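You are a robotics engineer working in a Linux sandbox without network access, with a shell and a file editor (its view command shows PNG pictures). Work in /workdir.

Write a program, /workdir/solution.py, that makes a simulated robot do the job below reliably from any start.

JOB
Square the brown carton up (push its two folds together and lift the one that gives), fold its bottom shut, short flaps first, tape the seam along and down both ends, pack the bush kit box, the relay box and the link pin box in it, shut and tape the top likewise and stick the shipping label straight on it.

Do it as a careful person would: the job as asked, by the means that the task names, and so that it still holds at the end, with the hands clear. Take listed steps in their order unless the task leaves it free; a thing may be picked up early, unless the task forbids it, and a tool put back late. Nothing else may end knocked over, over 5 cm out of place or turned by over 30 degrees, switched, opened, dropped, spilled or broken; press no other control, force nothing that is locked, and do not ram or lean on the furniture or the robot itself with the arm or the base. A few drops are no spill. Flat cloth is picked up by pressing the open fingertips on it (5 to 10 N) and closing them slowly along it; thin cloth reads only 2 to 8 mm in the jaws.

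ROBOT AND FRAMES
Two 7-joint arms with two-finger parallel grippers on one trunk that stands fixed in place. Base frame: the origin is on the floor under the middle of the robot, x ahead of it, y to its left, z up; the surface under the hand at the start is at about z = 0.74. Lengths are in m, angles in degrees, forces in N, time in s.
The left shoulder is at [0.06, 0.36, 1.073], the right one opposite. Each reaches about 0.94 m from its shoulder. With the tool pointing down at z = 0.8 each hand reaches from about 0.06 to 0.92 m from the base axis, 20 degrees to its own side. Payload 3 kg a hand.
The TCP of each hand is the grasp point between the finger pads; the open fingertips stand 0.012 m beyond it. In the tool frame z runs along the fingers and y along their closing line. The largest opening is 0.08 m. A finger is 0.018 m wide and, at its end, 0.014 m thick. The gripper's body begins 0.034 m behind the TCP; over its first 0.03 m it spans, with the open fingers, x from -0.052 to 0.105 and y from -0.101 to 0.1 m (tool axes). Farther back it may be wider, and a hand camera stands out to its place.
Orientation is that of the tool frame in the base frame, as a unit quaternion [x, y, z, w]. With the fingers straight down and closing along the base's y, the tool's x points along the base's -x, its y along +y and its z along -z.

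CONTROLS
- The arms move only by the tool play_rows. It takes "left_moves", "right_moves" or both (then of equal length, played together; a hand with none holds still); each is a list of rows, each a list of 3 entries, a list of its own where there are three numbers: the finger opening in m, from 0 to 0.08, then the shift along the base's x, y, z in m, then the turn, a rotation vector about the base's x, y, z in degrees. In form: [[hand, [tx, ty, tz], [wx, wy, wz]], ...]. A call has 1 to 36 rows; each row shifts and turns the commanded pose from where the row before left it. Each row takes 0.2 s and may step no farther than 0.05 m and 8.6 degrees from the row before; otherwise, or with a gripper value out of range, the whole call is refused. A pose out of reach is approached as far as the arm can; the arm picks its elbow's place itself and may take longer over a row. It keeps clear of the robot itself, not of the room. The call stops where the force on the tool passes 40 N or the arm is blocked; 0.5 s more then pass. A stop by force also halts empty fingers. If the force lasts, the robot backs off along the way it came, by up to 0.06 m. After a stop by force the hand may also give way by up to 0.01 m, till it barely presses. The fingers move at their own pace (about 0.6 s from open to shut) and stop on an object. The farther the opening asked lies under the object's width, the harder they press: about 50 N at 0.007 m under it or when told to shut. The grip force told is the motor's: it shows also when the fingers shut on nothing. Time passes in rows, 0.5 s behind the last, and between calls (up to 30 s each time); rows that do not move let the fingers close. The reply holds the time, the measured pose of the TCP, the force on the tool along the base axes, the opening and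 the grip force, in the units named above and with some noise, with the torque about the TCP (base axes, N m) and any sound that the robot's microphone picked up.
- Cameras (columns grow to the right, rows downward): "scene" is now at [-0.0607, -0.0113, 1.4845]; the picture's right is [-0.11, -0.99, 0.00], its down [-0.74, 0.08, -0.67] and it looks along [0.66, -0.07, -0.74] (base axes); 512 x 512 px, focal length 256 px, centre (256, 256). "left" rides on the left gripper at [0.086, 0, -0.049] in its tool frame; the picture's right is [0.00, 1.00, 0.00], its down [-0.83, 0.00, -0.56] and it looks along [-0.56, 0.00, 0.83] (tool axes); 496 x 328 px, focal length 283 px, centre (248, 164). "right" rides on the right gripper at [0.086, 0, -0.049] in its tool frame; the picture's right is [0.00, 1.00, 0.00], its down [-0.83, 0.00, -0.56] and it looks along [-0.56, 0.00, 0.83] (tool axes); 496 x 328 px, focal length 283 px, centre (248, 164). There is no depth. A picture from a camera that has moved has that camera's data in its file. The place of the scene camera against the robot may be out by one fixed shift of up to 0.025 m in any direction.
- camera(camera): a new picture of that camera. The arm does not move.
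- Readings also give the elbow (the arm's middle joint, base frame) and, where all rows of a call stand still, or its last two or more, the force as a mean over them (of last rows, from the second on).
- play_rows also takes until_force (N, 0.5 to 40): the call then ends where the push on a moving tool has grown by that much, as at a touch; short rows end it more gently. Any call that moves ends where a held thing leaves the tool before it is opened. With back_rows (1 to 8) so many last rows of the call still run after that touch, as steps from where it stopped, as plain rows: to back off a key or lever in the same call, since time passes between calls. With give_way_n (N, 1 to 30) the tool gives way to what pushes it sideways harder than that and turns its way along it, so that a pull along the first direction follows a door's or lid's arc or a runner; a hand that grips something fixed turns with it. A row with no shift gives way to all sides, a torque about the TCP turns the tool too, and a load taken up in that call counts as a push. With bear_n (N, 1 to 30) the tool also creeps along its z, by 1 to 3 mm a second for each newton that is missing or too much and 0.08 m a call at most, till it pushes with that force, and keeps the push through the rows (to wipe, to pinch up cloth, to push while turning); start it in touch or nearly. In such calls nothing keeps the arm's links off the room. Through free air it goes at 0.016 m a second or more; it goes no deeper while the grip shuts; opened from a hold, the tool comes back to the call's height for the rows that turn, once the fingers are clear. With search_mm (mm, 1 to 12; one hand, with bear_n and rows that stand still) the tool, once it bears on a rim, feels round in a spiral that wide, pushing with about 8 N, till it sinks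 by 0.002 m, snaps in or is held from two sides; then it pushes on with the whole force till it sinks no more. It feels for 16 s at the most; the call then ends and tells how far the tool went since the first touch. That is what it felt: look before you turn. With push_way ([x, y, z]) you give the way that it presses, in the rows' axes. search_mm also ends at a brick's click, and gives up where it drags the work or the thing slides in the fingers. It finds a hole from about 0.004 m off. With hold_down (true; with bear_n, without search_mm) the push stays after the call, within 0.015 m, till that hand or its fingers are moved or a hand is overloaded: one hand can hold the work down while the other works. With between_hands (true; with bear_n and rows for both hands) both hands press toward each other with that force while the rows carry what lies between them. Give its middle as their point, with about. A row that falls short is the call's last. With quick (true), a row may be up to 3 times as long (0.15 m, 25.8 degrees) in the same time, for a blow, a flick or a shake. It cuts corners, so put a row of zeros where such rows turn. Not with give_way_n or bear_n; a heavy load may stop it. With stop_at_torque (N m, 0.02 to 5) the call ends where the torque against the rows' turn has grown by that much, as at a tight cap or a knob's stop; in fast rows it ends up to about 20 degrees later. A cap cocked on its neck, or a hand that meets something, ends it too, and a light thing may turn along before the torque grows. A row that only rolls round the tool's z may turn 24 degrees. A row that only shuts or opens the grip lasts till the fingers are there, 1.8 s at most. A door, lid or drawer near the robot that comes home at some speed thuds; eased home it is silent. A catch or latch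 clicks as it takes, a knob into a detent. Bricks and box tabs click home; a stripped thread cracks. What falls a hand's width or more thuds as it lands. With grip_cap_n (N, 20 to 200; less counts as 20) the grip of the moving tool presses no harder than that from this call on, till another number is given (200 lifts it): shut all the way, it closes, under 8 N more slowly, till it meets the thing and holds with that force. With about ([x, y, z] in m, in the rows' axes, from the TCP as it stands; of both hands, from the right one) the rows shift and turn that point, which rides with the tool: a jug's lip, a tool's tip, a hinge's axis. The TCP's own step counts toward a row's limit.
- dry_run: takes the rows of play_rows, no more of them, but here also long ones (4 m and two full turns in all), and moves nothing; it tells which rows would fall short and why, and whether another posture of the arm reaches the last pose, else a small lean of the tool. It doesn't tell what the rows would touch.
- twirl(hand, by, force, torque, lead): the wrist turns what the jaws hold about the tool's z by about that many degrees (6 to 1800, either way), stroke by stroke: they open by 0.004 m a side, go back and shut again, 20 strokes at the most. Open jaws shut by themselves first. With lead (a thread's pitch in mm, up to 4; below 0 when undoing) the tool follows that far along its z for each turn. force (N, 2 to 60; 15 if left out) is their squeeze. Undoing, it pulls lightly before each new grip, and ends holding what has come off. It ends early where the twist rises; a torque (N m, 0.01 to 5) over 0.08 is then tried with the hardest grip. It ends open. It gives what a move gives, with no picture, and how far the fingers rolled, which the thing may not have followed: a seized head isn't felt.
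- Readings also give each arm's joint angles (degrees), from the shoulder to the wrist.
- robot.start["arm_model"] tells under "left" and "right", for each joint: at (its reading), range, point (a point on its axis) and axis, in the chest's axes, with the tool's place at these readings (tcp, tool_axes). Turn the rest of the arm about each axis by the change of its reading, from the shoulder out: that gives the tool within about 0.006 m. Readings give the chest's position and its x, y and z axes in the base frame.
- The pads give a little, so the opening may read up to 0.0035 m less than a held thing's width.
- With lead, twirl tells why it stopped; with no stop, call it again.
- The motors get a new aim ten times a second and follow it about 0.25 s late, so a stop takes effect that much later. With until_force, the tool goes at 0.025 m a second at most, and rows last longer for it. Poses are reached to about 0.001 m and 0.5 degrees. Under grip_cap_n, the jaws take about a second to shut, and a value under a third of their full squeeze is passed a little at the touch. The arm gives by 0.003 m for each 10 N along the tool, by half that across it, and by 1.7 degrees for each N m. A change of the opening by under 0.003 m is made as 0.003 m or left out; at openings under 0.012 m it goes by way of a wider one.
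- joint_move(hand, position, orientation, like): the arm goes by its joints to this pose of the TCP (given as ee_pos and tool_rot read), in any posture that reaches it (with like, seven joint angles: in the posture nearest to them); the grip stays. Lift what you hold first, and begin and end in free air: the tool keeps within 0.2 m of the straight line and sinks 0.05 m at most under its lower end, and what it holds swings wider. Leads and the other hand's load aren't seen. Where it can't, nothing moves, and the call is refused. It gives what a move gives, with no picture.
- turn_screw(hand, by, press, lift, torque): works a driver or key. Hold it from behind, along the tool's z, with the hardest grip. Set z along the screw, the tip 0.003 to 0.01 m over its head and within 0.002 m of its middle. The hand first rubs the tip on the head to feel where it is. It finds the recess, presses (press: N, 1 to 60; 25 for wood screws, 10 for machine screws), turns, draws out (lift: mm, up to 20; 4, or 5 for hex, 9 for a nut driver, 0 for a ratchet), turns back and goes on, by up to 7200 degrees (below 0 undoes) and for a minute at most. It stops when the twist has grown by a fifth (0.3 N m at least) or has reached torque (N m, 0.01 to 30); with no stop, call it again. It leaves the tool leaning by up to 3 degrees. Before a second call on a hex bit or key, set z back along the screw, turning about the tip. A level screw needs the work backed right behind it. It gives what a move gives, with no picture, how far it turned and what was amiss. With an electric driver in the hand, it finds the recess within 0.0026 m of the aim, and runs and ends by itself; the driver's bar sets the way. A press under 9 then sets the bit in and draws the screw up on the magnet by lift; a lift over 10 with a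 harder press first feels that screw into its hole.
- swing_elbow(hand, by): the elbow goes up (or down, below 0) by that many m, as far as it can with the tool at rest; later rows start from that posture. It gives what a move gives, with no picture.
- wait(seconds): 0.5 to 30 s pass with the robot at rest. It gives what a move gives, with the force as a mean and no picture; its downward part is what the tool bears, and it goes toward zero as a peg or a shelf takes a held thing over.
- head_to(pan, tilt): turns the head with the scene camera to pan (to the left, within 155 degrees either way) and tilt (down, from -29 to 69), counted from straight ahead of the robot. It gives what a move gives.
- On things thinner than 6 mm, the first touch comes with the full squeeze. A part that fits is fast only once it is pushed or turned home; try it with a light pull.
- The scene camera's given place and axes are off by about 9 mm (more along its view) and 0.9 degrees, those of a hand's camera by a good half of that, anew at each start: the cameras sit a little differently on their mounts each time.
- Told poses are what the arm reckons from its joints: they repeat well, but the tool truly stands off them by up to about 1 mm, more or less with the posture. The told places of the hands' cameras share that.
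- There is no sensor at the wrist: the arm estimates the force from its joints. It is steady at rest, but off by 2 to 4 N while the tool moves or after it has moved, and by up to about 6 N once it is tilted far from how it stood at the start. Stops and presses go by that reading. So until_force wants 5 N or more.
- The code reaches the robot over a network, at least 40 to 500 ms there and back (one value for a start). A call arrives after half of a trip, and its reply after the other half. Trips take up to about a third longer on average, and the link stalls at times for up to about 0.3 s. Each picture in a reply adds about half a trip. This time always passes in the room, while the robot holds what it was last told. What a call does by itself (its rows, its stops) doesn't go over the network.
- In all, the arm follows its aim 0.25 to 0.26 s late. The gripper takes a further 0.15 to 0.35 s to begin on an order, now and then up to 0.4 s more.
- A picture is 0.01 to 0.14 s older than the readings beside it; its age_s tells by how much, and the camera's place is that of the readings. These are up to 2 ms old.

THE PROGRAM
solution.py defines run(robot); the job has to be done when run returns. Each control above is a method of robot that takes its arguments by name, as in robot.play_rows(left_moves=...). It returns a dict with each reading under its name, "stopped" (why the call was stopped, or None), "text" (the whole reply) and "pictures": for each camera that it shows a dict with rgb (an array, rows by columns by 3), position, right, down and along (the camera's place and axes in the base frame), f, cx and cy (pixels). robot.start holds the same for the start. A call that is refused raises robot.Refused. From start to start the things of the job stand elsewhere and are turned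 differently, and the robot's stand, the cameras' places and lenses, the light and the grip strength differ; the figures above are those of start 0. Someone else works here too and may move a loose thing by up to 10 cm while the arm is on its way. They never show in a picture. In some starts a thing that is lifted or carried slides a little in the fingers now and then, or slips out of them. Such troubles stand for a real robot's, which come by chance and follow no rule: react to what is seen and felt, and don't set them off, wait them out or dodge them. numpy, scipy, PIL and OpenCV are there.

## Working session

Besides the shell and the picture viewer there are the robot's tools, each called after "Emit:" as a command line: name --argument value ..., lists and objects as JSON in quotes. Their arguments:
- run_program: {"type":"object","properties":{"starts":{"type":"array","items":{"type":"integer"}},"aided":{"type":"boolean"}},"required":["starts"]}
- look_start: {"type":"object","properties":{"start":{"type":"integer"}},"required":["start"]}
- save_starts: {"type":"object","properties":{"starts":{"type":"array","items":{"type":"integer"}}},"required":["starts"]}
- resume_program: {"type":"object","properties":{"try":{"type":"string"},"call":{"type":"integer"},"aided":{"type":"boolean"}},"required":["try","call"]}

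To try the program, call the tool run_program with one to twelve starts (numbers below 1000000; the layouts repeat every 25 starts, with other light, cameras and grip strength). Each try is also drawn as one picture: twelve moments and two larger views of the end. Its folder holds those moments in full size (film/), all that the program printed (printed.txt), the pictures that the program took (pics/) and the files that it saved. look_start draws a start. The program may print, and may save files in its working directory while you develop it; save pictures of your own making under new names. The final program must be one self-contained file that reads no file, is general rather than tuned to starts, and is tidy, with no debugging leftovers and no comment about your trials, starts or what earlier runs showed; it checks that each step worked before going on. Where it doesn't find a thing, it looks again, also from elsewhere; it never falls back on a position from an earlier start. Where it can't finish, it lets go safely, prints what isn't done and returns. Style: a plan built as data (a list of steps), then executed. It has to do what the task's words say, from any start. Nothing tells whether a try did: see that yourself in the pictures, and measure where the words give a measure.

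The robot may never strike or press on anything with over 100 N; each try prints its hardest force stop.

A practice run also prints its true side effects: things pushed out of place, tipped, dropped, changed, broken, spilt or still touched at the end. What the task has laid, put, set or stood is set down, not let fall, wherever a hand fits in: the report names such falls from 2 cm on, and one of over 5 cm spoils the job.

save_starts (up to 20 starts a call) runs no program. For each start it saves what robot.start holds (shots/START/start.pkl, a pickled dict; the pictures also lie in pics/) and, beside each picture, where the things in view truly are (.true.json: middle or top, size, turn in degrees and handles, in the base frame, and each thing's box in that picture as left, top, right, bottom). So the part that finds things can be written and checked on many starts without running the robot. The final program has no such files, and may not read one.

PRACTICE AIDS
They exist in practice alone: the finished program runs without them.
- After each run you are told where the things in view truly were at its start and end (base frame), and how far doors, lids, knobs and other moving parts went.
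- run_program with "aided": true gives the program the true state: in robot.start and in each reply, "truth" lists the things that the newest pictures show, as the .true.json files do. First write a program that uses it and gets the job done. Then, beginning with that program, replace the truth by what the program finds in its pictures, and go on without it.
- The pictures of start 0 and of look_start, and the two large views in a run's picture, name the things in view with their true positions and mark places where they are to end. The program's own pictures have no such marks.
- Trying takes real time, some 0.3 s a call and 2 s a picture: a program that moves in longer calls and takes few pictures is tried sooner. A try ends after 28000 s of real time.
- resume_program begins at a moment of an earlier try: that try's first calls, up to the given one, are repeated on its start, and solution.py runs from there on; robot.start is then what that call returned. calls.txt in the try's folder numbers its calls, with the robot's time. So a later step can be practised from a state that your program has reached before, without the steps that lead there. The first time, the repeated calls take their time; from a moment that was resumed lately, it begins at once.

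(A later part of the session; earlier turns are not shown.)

Emit:
run_program --starts '[72,73,74,83,89,92]'

```text
start 72: the program ran to its end; ended at 1025 s after 505 calls; force stops 0; side effects: none; picture: runs/118_start72/film.png
truly, at the start (base frame, m): brown carton middle [0.683, -0.033, 0.742], turned -81.0 degrees; bush kit box middle [0.716, -0.427, 0.758], turned -54.0 degrees; brown carton inside top [0.639, -0.04, 0.818], turned -81.0 degrees; relay box middle [0.602, 0.194, 0.758], turned -74.0 degrees; link pin box middle [0.824, 0.217, 0.755], turned 179.0 degrees; shipping label middle [0.878, -0.31, 0.815], turned -116.0 degrees; brown carton back bottom flap middle [0.618, -0.195, 0.751], turned to 0.0 degrees (shut 90.0, open 0.0); brown carton left wall middle [0.677, 0.002, 0.748], turned to 2.0 degrees (shut 90.0, open 0.0); brown carton back wall middle [0.706, -0.181, 0.751], turned to 178.0 degrees (shut 90.0, open 0.0); brown carton left bottom flap middle [0.593, -0.011, 0.748], turned to 0.0 degrees (shut 90.0, open 0.0); brown carton left top flap middle [0.761, 0.015, 0.748], turned to 0.0 degrees (shut 90.0, open 0.0); red tape gun middle [0.73, 0.365, 0.769], turned 13.0 degrees; brown carton front bottom flap middle [0.595, -0.047, 0.742], turned to 0.0 degrees (shut 90.0, open 0.0); brown carton front top flap middle [0.771, -0.019, 0.742], turned to 0.0 degrees (shut 90.0, open 0.0); brown carton back top flap middle [0.794, -0.167, 0.751], turned to 0.0 degrees (shut 90.0, open 0.0); label feeder middle [0.902, -0.322, 0.777], turned -116.0 degrees
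truly, at the end (base frame, m): brown carton middle [0.67, -0.038, 0.792], turned -155.0 degrees; shipping label middle [0.619, 0.061, 0.845], turned -67.0 degrees; red tape gun middle [0.735, 0.366, 0.769], turned 13.0 degrees
truly, parts that move: brown carton back bottom flap turns from 90 (shut) to 0 (open) degrees: 0 at the start, -1.5 to 90.3 on the way, 90 at the end; brown carton left wall turns from 90 (shut) to 0 (open) degrees: 2 at the start, 2 to 135 on the way, 91 at the end; brown carton back wall turns from 90 (shut) to 0 (open) degrees: 178 at the start, 45 to 178 on the way, 89 at the end; brown carton left bottom flap turns from 90 (shut) to 0 (open) degrees: 0 at the start, 0 to 95.1 on the way, 89.7 at the end; brown carton left top flap turns from 90 (shut) to 0 (open) degrees: 0 at the start, 0 to 95.1 on the way, 89.9 at the end; brown carton front bottom flap turns from 90 (shut) to 0 (open) degrees: 0 at the start, -1.5 to 90.3 on the way, 90 at the end; brown carton front top flap turns from 90 (shut) to 0 (open) degrees: 0 at the start, -46.1 to 90.3 on the way, 90.2 at the end; brown carton back top flap turns from 90 (shut) to 0 (open) degrees: 0 at the start, -45.9 to 90.3 on the way, 90.2 at the end
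All done.

start 73: the program ran to its end; ended at 1135 s after 510 calls; force stops 1, the hardest at 40 N; side effects: none; picture: runs/118_start73/film.png
truly, at the start (base frame, m): brown carton middle [0.727, 0.101, 0.742], turned -111.0 degrees; bush kit box middle [0.697, -0.281, 0.758], turned 156.0 degrees; brown carton inside top [0.686, 0.116, 0.818], turned -111.0 degrees; relay box middle [0.559, 0.2, 0.758], turned 109.0 degrees; link pin box middle [0.649, 0.275, 0.755], turned 1.0 degrees; shipping label middle [0.825, -0.205, 0.815], turned -113.0 degrees; brown carton left bottom flap middle [0.66, 0.163, 0.748], turned to 0.0 degrees (shut 90.0, open 0.0); red tape gun middle [0.729, 0.46, 0.769], turned 2.0 degrees; brown carton front bottom flap middle [0.644, 0.132, 0.742], turned to 0.0 degrees (shut 90.0, open 0.0); brown carton left wall middle [0.74, 0.133, 0.748], turned to 2.0 degrees (shut 90.0, open 0.0); brown carton right bottom flap middle [0.583, -0.043, 0.744], turned to -0.0 degrees (shut 90.0, open 0.0); brown carton left top flap middle [0.819, 0.103, 0.748], turned to 0.0 degrees (shut 90.0, open 0.0); brown carton right wall middle [0.662, -0.073, 0.744], turned to 2.0 degrees (shut 90.0, open 0.0); brown carton back bottom flap middle [0.591, -0.009, 0.751], turned to 0.0 degrees (shut 90.0, open 0.0); brown carton back wall middle [0.675, -0.04, 0.751], turned to 178.0 degrees (shut 90.0, open 0.0); brown carton front top flap middle [0.811, 0.069, 0.742], turned to 0.0 degrees (shut 90.0, open 0.0)
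truly, at the end (base frame, m): brown carton middle [0.656, -0.11, 0.792], turned -159.0 degrees; shipping label middle [0.614, -0.007, 0.845], turned -69.0 degrees; red tape gun middle [0.728, 0.456, 0.769], turned 2.0 degrees
truly, parts that move: brown carton left bottom flap turns from 90 (shut) to 0 (open) degrees: 0 at the start, 0 to 95 on the way, 89.7 at the end; brown carton front bottom flap turns from 90 (shut) to 0 (open) degrees: 0 at the start, -1.5 to 90.3 on the way, 90 at the end; brown carton left wall turns from 90 (shut) to 0 (open) degrees: 2 at the start, 2 to 135 on the way, 91.2 at the end; brown carton right bottom flap turns from 90 (shut) to 0 (open) degrees: -0 at the start, -0 to 93.5 on the way, 89.7 at the end; brown carton left top flap turns from 90 (shut) to 0 (open) degrees: 0 at the start, -0.3 to 95.1 on the way, 89.9 at the end; brown carton right wall turns from 90 (shut) to 0 (open) degrees: 2 at the start, 2 to 135 on the way, 91.2 at the end; brown carton back bottom flap turns from 90 (shut) to 0 (open) degrees: 0 at the start, -1.4 to 90.3 on the way, 90 at the end; brown carton back wall turns from 90 (shut) to 0 (open) degrees: 178 at the start, 45 to 178 on the way, 88.8 at the end
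All done.

start 74: the program ran to its end; ended at 1159 s after 526 calls; force stops 0; side effects: none; picture: runs/118_start74/film.png
truly, at the start (base frame, m): bush kit box middle [0.618, -0.25, 0.758], turned 80.0 degrees; brown carton inside top [0.67, 0.124, 0.818], turned -86.0 degrees; relay box middle [0.608, 0.338, 0.758], turned -81.0 degrees; link pin box middle [0.822, 0.313, 0.755], turned 155.0 degrees; shipping label middle [0.866, -0.168, 0.815], turned -117.0 degrees; brown carton back bottom flap middle [0.636, -0.028, 0.751], turned to 0.0 degrees (shut 90.0, open 0.0); brown carton back wall middle [0.724, -0.023, 0.751], turned to 178.0 degrees (shut 90.0, open 0.0); brown carton left bottom flap middle [0.628, 0.157, 0.748], turned to 0.0 degrees (shut 90.0, open 0.0); brown carton front bottom flap middle [0.626, 0.121, 0.742], turned to 0.0 degrees (shut 90.0, open 0.0); brown carton back top flap middle [0.813, -0.017, 0.751], turned to 0.0 degrees (shut 90.0, open 0.0); brown carton left wall middle [0.713, 0.162, 0.748], turned to 2.0 degrees (shut 90.0, open 0.0); label feeder middle [0.889, -0.179, 0.777], turned -117.0 degrees; brown carton left top flap middle [0.797, 0.167, 0.748], turned to 0.0 degrees (shut 90.0, open 0.0); red tape gun middle [0.739, 0.459, 0.769], turned 2.0 degrees; brown carton front top flap middle [0.803, 0.133, 0.742], turned to 0.0 degrees (shut 90.0, open 0.0)
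truly, at the end (base frame, m): brown carton middle [0.692, -0.036, 0.792], turned -155.0 degrees; shipping label middle [0.642, 0.062, 0.845], turned -65.0 degrees; red tape gun middle [0.745, 0.462, 0.769], turned 2.0 degrees
truly, parts that move: brown carton back bottom flap turns from 90 (shut) to 0 (open) degrees: 0 at the start, -1.4 to 90.3 on the way, 90 at the end; brown carton back wall turns from 90 (shut) to 0 (open) degrees: 178 at the start, 45 to 178 on the way, 89 at the end; brown carton left bottom flap turns from 90 (shut) to 0 (open) degrees: 0 at the start, 0 to 95.2 on the way, 89.7 at the end; brown carton front bottom flap turns from 90 (shut) to 0 (open) degrees: 0 at the start, -1.5 to 90.3 on the way, 90 at the end; brown carton back top flap turns from 90 (shut) to 0 (open) degrees: 0 at the start, -45.7 to 90.3 on the way, 90.2 at the end; brown carton left wall turns from 90 (shut) to 0 (open) degrees: 2 at the start, 2 to 135 on the way, 91 at the end; brown carton left top flap turns from 90 (shut) to 0 (open) degrees: 0 at the start, 0 to 95.1 on the way, 89.9 at the end; brown carton front top flap turns from 90 (shut) to 0 (open) degrees: 0 at the start, -46.2 to 90.3 on the way, 90.2 at the end
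All done.

start 83: the program ran to its end; ended at 1044 s after 509 calls; force stops 0; side effects: none; picture: runs/118_start83/film.png
truly, at the start (base frame, m): brown carton middle [0.709, -0.05, 0.742], turned -91.0 degrees; bush kit box middle [0.67, -0.483, 0.758], turned 71.0 degrees; brown carton inside top [0.664, -0.05, 0.818], turned -91.0 degrees; relay box middle [0.59, 0.121, 0.758], turned -84.0 degrees; link pin box middle [0.777, 0.156, 0.755], turned -8.0 degrees; shipping label middle [0.802, -0.402, 0.815], turned -112.0 degrees; brown carton back bottom flap middle [0.617, -0.199, 0.751], turned to 0.0 degrees (shut 90.0, open 0.0); brown carton left bottom flap middle [0.624, -0.014, 0.748], turned to 0.0 degrees (shut 90.0, open 0.0); red tape gun middle [0.709, 0.283, 0.769], turned 10.0 degrees; brown carton left wall middle [0.709, -0.015, 0.748], turned to 2.0 degrees (shut 90.0, open 0.0); brown carton front bottom flap middle [0.62, -0.049, 0.742], turned to 0.0 degrees (shut 90.0, open 0.0); brown carton back wall middle [0.706, -0.2, 0.751], turned to 178.0 degrees (shut 90.0, open 0.0); brown carton left top flap middle [0.794, -0.017, 0.748], turned to 0.0 degrees (shut 90.0, open 0.0); label feeder middle [0.826, -0.411, 0.777], turned -112.0 degrees; brown carton back top flap middle [0.795, -0.202, 0.751], turned to 0.0 degrees (shut 90.0, open 0.0); brown carton front top flap middle [0.797, -0.052, 0.742], turned to 0.0 degrees (shut 90.0, open 0.0)
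truly, at the end (base frame, m): brown carton middle [0.663, -0.046, 0.792], turned -156.0 degrees; shipping label middle [0.612, 0.054, 0.845], turned -65.0 degrees; red tape gun middle [0.713, 0.286, 0.769], turned 9.0 degrees
truly, parts that move: brown carton back bottom flap turns from 90 (shut) to 0 (open) degrees: 0 at the start, -0.8 to 90.3 on the way, 90 at the end; brown carton left bottom flap turns from 90 (shut) to 0 (open) degrees: 0 at the start, 0 to 94.3 on the way, 89.7 at the end; brown carton left wall turns from 90 (shut) to 0 (open) degrees: 2 at the start, 2 to 135 on the way, 88.9 at the end; brown carton front bottom flap turns from 90 (shut) to 0 (open) degrees: 0 at the start, 0 to 90.3 on the way, 90 at the end; brown carton back wall turns from 90 (shut) to 0 (open) degrees: 178 at the start, 45 to 178 on the way, 91.1 at the end; brown carton left top flap turns from 90 (shut) to 0 (open) degrees: 0 at the start, -2.8 to 94.4 on the way, 89.9 at the end; brown carton back top flap turns from 90 (shut) to 0 (open) degrees: 0 at the start, -45.4 to 90.3 on the way, 90.2 at the end; brown carton front top flap turns from 90 (shut) to 0 (open) degrees: 0 at the start, -46 to 90.3 on the way, 90.2 at the end
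All done.

start 89: the program ran to its end; ended at 1183 s after 532 calls; force stops 0; side effects: none; picture: runs/118_start89/film.png
truly, at the start (base frame, m): bush kit box middle [0.631, -0.22, 0.758], turned 0.0 degrees; brown carton inside top [0.665, 0.096, 0.818], turned -94.0 degrees; relay box middle [0.64, 0.273, 0.758], turned -93.0 degrees; link pin box middle [0.842, 0.286, 0.755], turned -177.0 degrees; shipping label middle [0.748, -0.279, 0.815], turned -71.0 degrees; label feeder middle [0.772, -0.27, 0.777], turned -71.0 degrees; brown carton left bottom flap middle [0.627, 0.134, 0.748], turned to 0.0 degrees (shut 90.0, open 0.0); brown carton right bottom flap middle [0.611, -0.085, 0.744], turned to -0.0 degrees (shut 90.0, open 0.0); brown carton right wall middle [0.696, -0.091, 0.744], turned to 2.0 degrees (shut 90.0, open 0.0); brown carton front bottom flap middle [0.62, 0.1, 0.742], turned to 0.0 degrees (shut 90.0, open 0.0); brown carton back bottom flap middle [0.61, -0.05, 0.751], turned to 0.0 degrees (shut 90.0, open 0.0); brown carton back wall middle [0.698, -0.056, 0.751], turned to 178.0 degrees (shut 90.0, open 0.0); brown carton right top flap middle [0.781, -0.097, 0.744], turned to -0.0 degrees (shut 90.0, open 0.0); brown carton left wall middle [0.711, 0.128, 0.748], turned to 2.0 degrees (shut 90.0, open 0.0); brown carton back top flap middle [0.787, -0.062, 0.751], turned to 0.0 degrees (shut 90.0, open 0.0); brown carton left top flap middle [0.796, 0.122, 0.748], turned to 0.0 degrees (shut 90.0, open 0.0)
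truly, at the end (base frame, m): brown carton middle [0.685, -0.027, 0.792], turned -155.0 degrees; shipping label middle [0.631, 0.073, 0.845], turned -65.0 degrees
truly, parts that move: brown carton left bottom flap turns from 90 (shut) to 0 (open) degrees: 0 at the start, -0.1 to 95.7 on the way, 89.7 at the end; brown carton right bottom flap turns from 90 (shut) to 0 (open) degrees: -0 at the start, -0 to 92.8 on the way, 89.7 at the end; brown carton right wall turns from 90 (shut) to 0 (open) degrees: 2 at the start, 2 to 121.7 on the way, 88.1 at the end; brown carton front bottom flap turns from 90 (shut) to 0 (open) degrees: 0 at the start, -2.3 to 90.3 on the way, 90 at the end; brown carton back bottom flap turns from 90 (shut) to 0 (open) degrees: 0 at the start, -2.1 to 90.3 on the way, 90 at the end; brown carton back wall turns from 90 (shut) to 0 (open) degrees: 178 at the start, 58.3 to 178 on the way, 91.9 at the end; brown carton right top flap turns from 90 (shut) to 0 (open) degrees: -0 at the start, -0 to 95.2 on the way, 89.9 at the end; brown carton left wall turns from 90 (shut) to 0 (open) degrees: 2 at the start, 2 to 121.7 on the way, 88.1 at the end
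All done.

start 92: the program ran to its end; ended at 1250 s after 567 calls; force stops 1, the hardest at 40 N; side effects: none; picture: runs/118_start92/film.png
truly, at the start (base frame, m): brown carton middle [0.716, 0.057, 0.742], turned -90.0 degrees; bush kit box middle [0.608, -0.267, 0.758], turned -138.0 degrees; brown carton inside top [0.671, 0.057, 0.818], turned -90.0 degrees; relay box middle [0.615, 0.211, 0.758], turned -13.0 degrees; link pin box middle [0.726, 0.241, 0.755], turned 6.0 degrees; shipping label middle [0.842, -0.3, 0.815], turned -104.0 degrees; brown carton right bottom flap middle [0.63, -0.128, 0.744], turned to -0.0 degrees (shut 90.0, open 0.0); brown carton back bottom flap middle [0.626, -0.093, 0.751], turned to 0.0 degrees (shut 90.0, open 0.0); brown carton back wall middle [0.715, -0.093, 0.751], turned to 178.0 degrees (shut 90.0, open 0.0); brown carton left bottom flap middle [0.631, 0.092, 0.748], turned to 0.0 degrees (shut 90.0, open 0.0); brown carton back top flap middle [0.804, -0.094, 0.751], turned to 0.0 degrees (shut 90.0, open 0.0); red tape gun middle [0.729, 0.367, 0.769], turned -3.0 degrees; brown carton front bottom flap middle [0.627, 0.057, 0.742], turned to 0.0 degrees (shut 90.0, open 0.0); brown carton left wall middle [0.716, 0.092, 0.748], turned to 2.0 degrees (shut 90.0, open 0.0); label feeder middle [0.868, -0.306, 0.777], turned -104.0 degrees; brown carton left top flap middle [0.801, 0.091, 0.748], turned to 0.0 degrees (shut 90.0, open 0.0)
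truly, at the end (base frame, m): brown carton middle [0.663, -0.037, 0.792], turned -155.0 degrees; shipping label middle [0.613, 0.062, 0.845], turned -65.0 degrees; red tape gun middle [0.735, 0.365, 0.769], turned -3.0 degrees
truly, parts that move: brown carton right bottom flap turns from 90 (shut) to 0 (open) degrees: -0 at the start, -0 to 94 on the way, 89.7 at the end; brown carton back bottom flap turns from 90 (shut) to 0 (open) degrees: 0 at the start, -1.5 to 90.3 on the way, 90 at the end; brown carton back wall turns from 90 (shut) to 0 (open) degrees: 178 at the start, 45 to 178 on the way, 89.4 at the end; brown carton left bottom flap turns from 90 (shut) to 0 (open) degrees: 0 at the start, 0 to 95.1 on the way, 89.7 at the end; brown carton back top flap turns from 90 (shut) to 0 (open) degrees: 0 at the start, -46 to 90.3 on the way, 90.2 at the end; brown carton front bottom flap turns from 90 (shut) to 0 (open) degrees: 0 at the start, -1.3 to 90.3 on the way, 90 at the end; brown carton left wall turns from 90 (shut) to 0 (open) degrees: 2 at the start, 2 to 135 on the way, 90.6 at the end; brown carton left top flap turns from 90 (shut) to 0 (open) degrees: 0 at the start, -1.5 to 94.9 on the way, 89.9 at the end
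Could not pack the bush kit box: stopped in row 6 (right hand): the held thing left the tool; the commanded pose is now the measured one
Could not tape the top: stopped in row 1 (left hand): the held thing left the tool; the commanded pose is now the measured one
All done.
```

View /workdir/runs/118_start72/film.png

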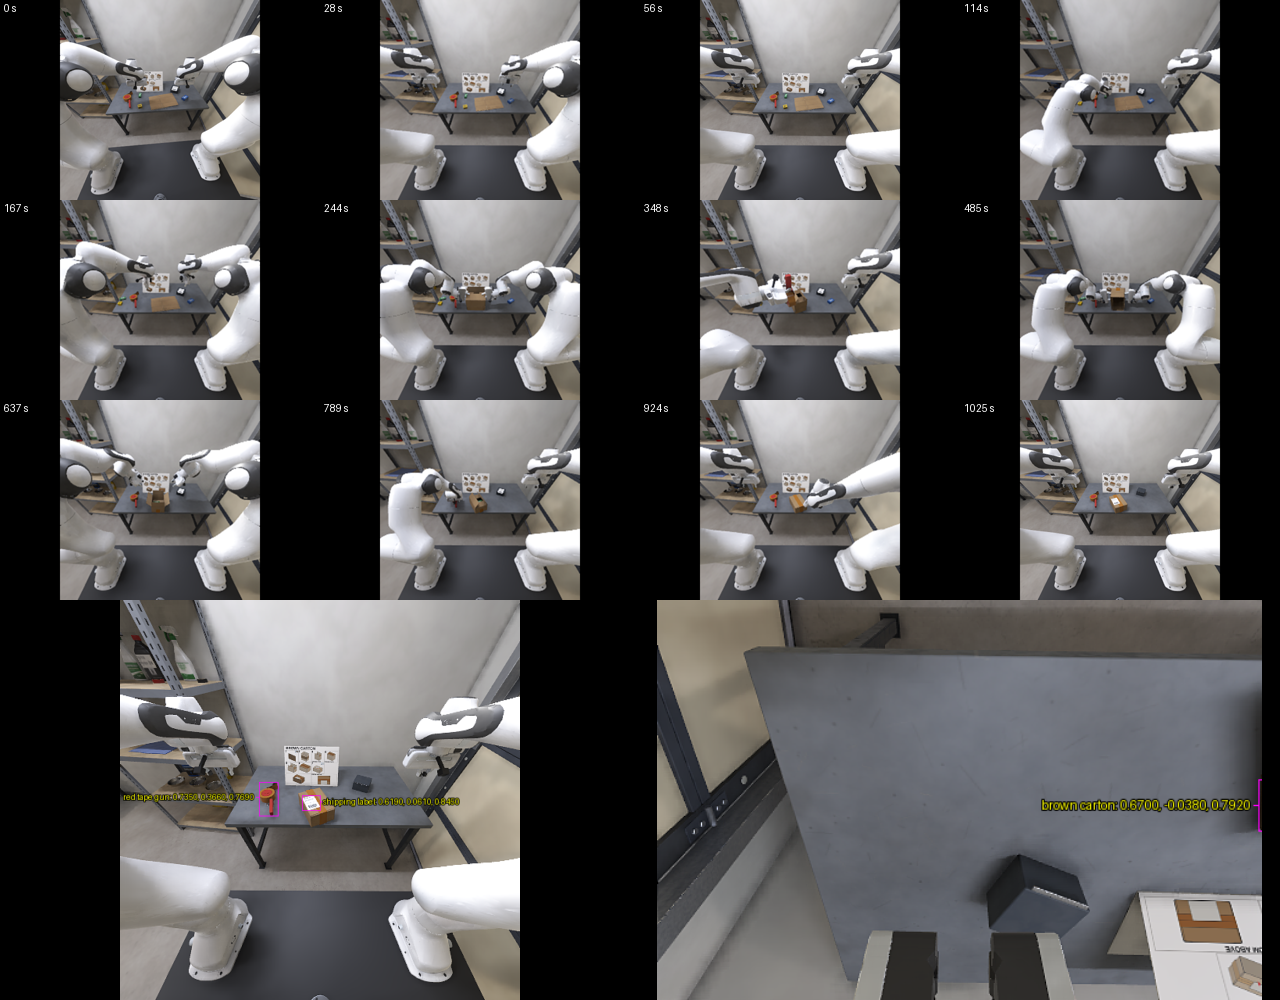

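```bash
cd /workdir; ls runs/118_start72/film runs/118_start72/pics | tail -70 | tr '\n' ' '; cat tools/P
```

```text
285_left.json 285_left.png 288_right.json 288_right.png 297_left.json 297_left.png 299_right.json 299_right.png 303_left.json 303_left.png 308_left.json 308_left.png 318_left.json 318_left.png 322_right.json 322_right.png 330_right.json 330_right.png 339_right.json 339_right.png 343_left.json 343_left.png 349_left.json 349_left.png 359_left.json 359_left.png 369_left.json 369_left.png 372_right.json 372_right.png 385_left.json 385_left.png 388_right.json 388_right.png 404_left.json 404_left.png 407_right.json 407_right.png 420_left.json 420_left.png 423_right.json 423_right.png 434_left.json 434_left.png 437_right.json 437_right.png 441_left.json 441_left.png 446_left.json 446_left.png 457_left.json 457_left.png 499_left.json 499_left.png 503_left.json 503_left.png 506_right.json 506_right.png 510_left.json 510_left.png 516_right.json 516_right.png 520_right.json 520_right.png 531_left.json 531_left.png 545_left.json 545_left.png 556_left.json 556_left.png #!/usr/bin/env python
"""P run:n,n,n [run:n..]: montage of a run's own pictures (nearest numbers at or after n)"""
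import sys,glob,cv2,numpy as np,os
ims=[]
for a in sys.argv[1:]:
    r,ns=a.split(':'); F=sorted(glob.glob(f'/workdir/runs/{r}/pics/*.png'),key=lambda f:int(os.path.basename(f).split('_')[0]))
    for n in ns.split(','):
        cam=n.lstrip('0123456789'); k=int(n[:len(n)-len(cam)])
        f=next(f for f in F if int(os.path.basename(f).split('_')[0])>=k and os.path.basename(f).split('_')[1].startswith(cam))
        im=cv2.imread(f); im=cv2.resize(im[130:330,105:407] if 'scene' in f else im,(496,328)); cv2.putText(im,os.path.basename(f),(5,22),0,0.7,(255,0,255),2); ims.append(im)
ims+=[ims[0]*0]*(-len(ims)%3); cv2.imwrite('/workdir/view/a.png',np.vstack([np.hstack(ims[i:i+3]) for i in range(0,len(ims),3)]))
```

```bash
cd /workdir && cat > tools/F <<'E'
#!/usr/bin/env python
"""F RUN [k]: montage of the k-th last own picture of each start of a run"""
import sys,glob,cv2,numpy as np,os
k=int(sys.argv[2]) if len(sys.argv)>2 else 1
ims=[]
for d in sorted(glob.glob(f'/workdir/runs/{sys.argv[1]}_start*'),key=lambda d:int(d.split('start')[1])):
    F=sorted(glob.glob(d+'/pics/*.png'),key=lambda f:int(os.path.basename(f).split('_')[0]))
    im=cv2.resize(cv2.imread(F[-k]),(496,328)); cv2.putText(im,d.split('_')[-1]+' '+os.path.basename(F[-k]),(5,22),0,0.7,(255,0,255),2); ims.append(im)
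ims+=[ims[0]*0]*(-len(ims)%3); cv2.imwrite('/workdir/view/a.png',np.vstack([np.hstack(ims[i:i+3]) for i in range(0,len(ims),3)]))
E
chmod +x tools/F; tools/F 118
```

```text
(no output)
```

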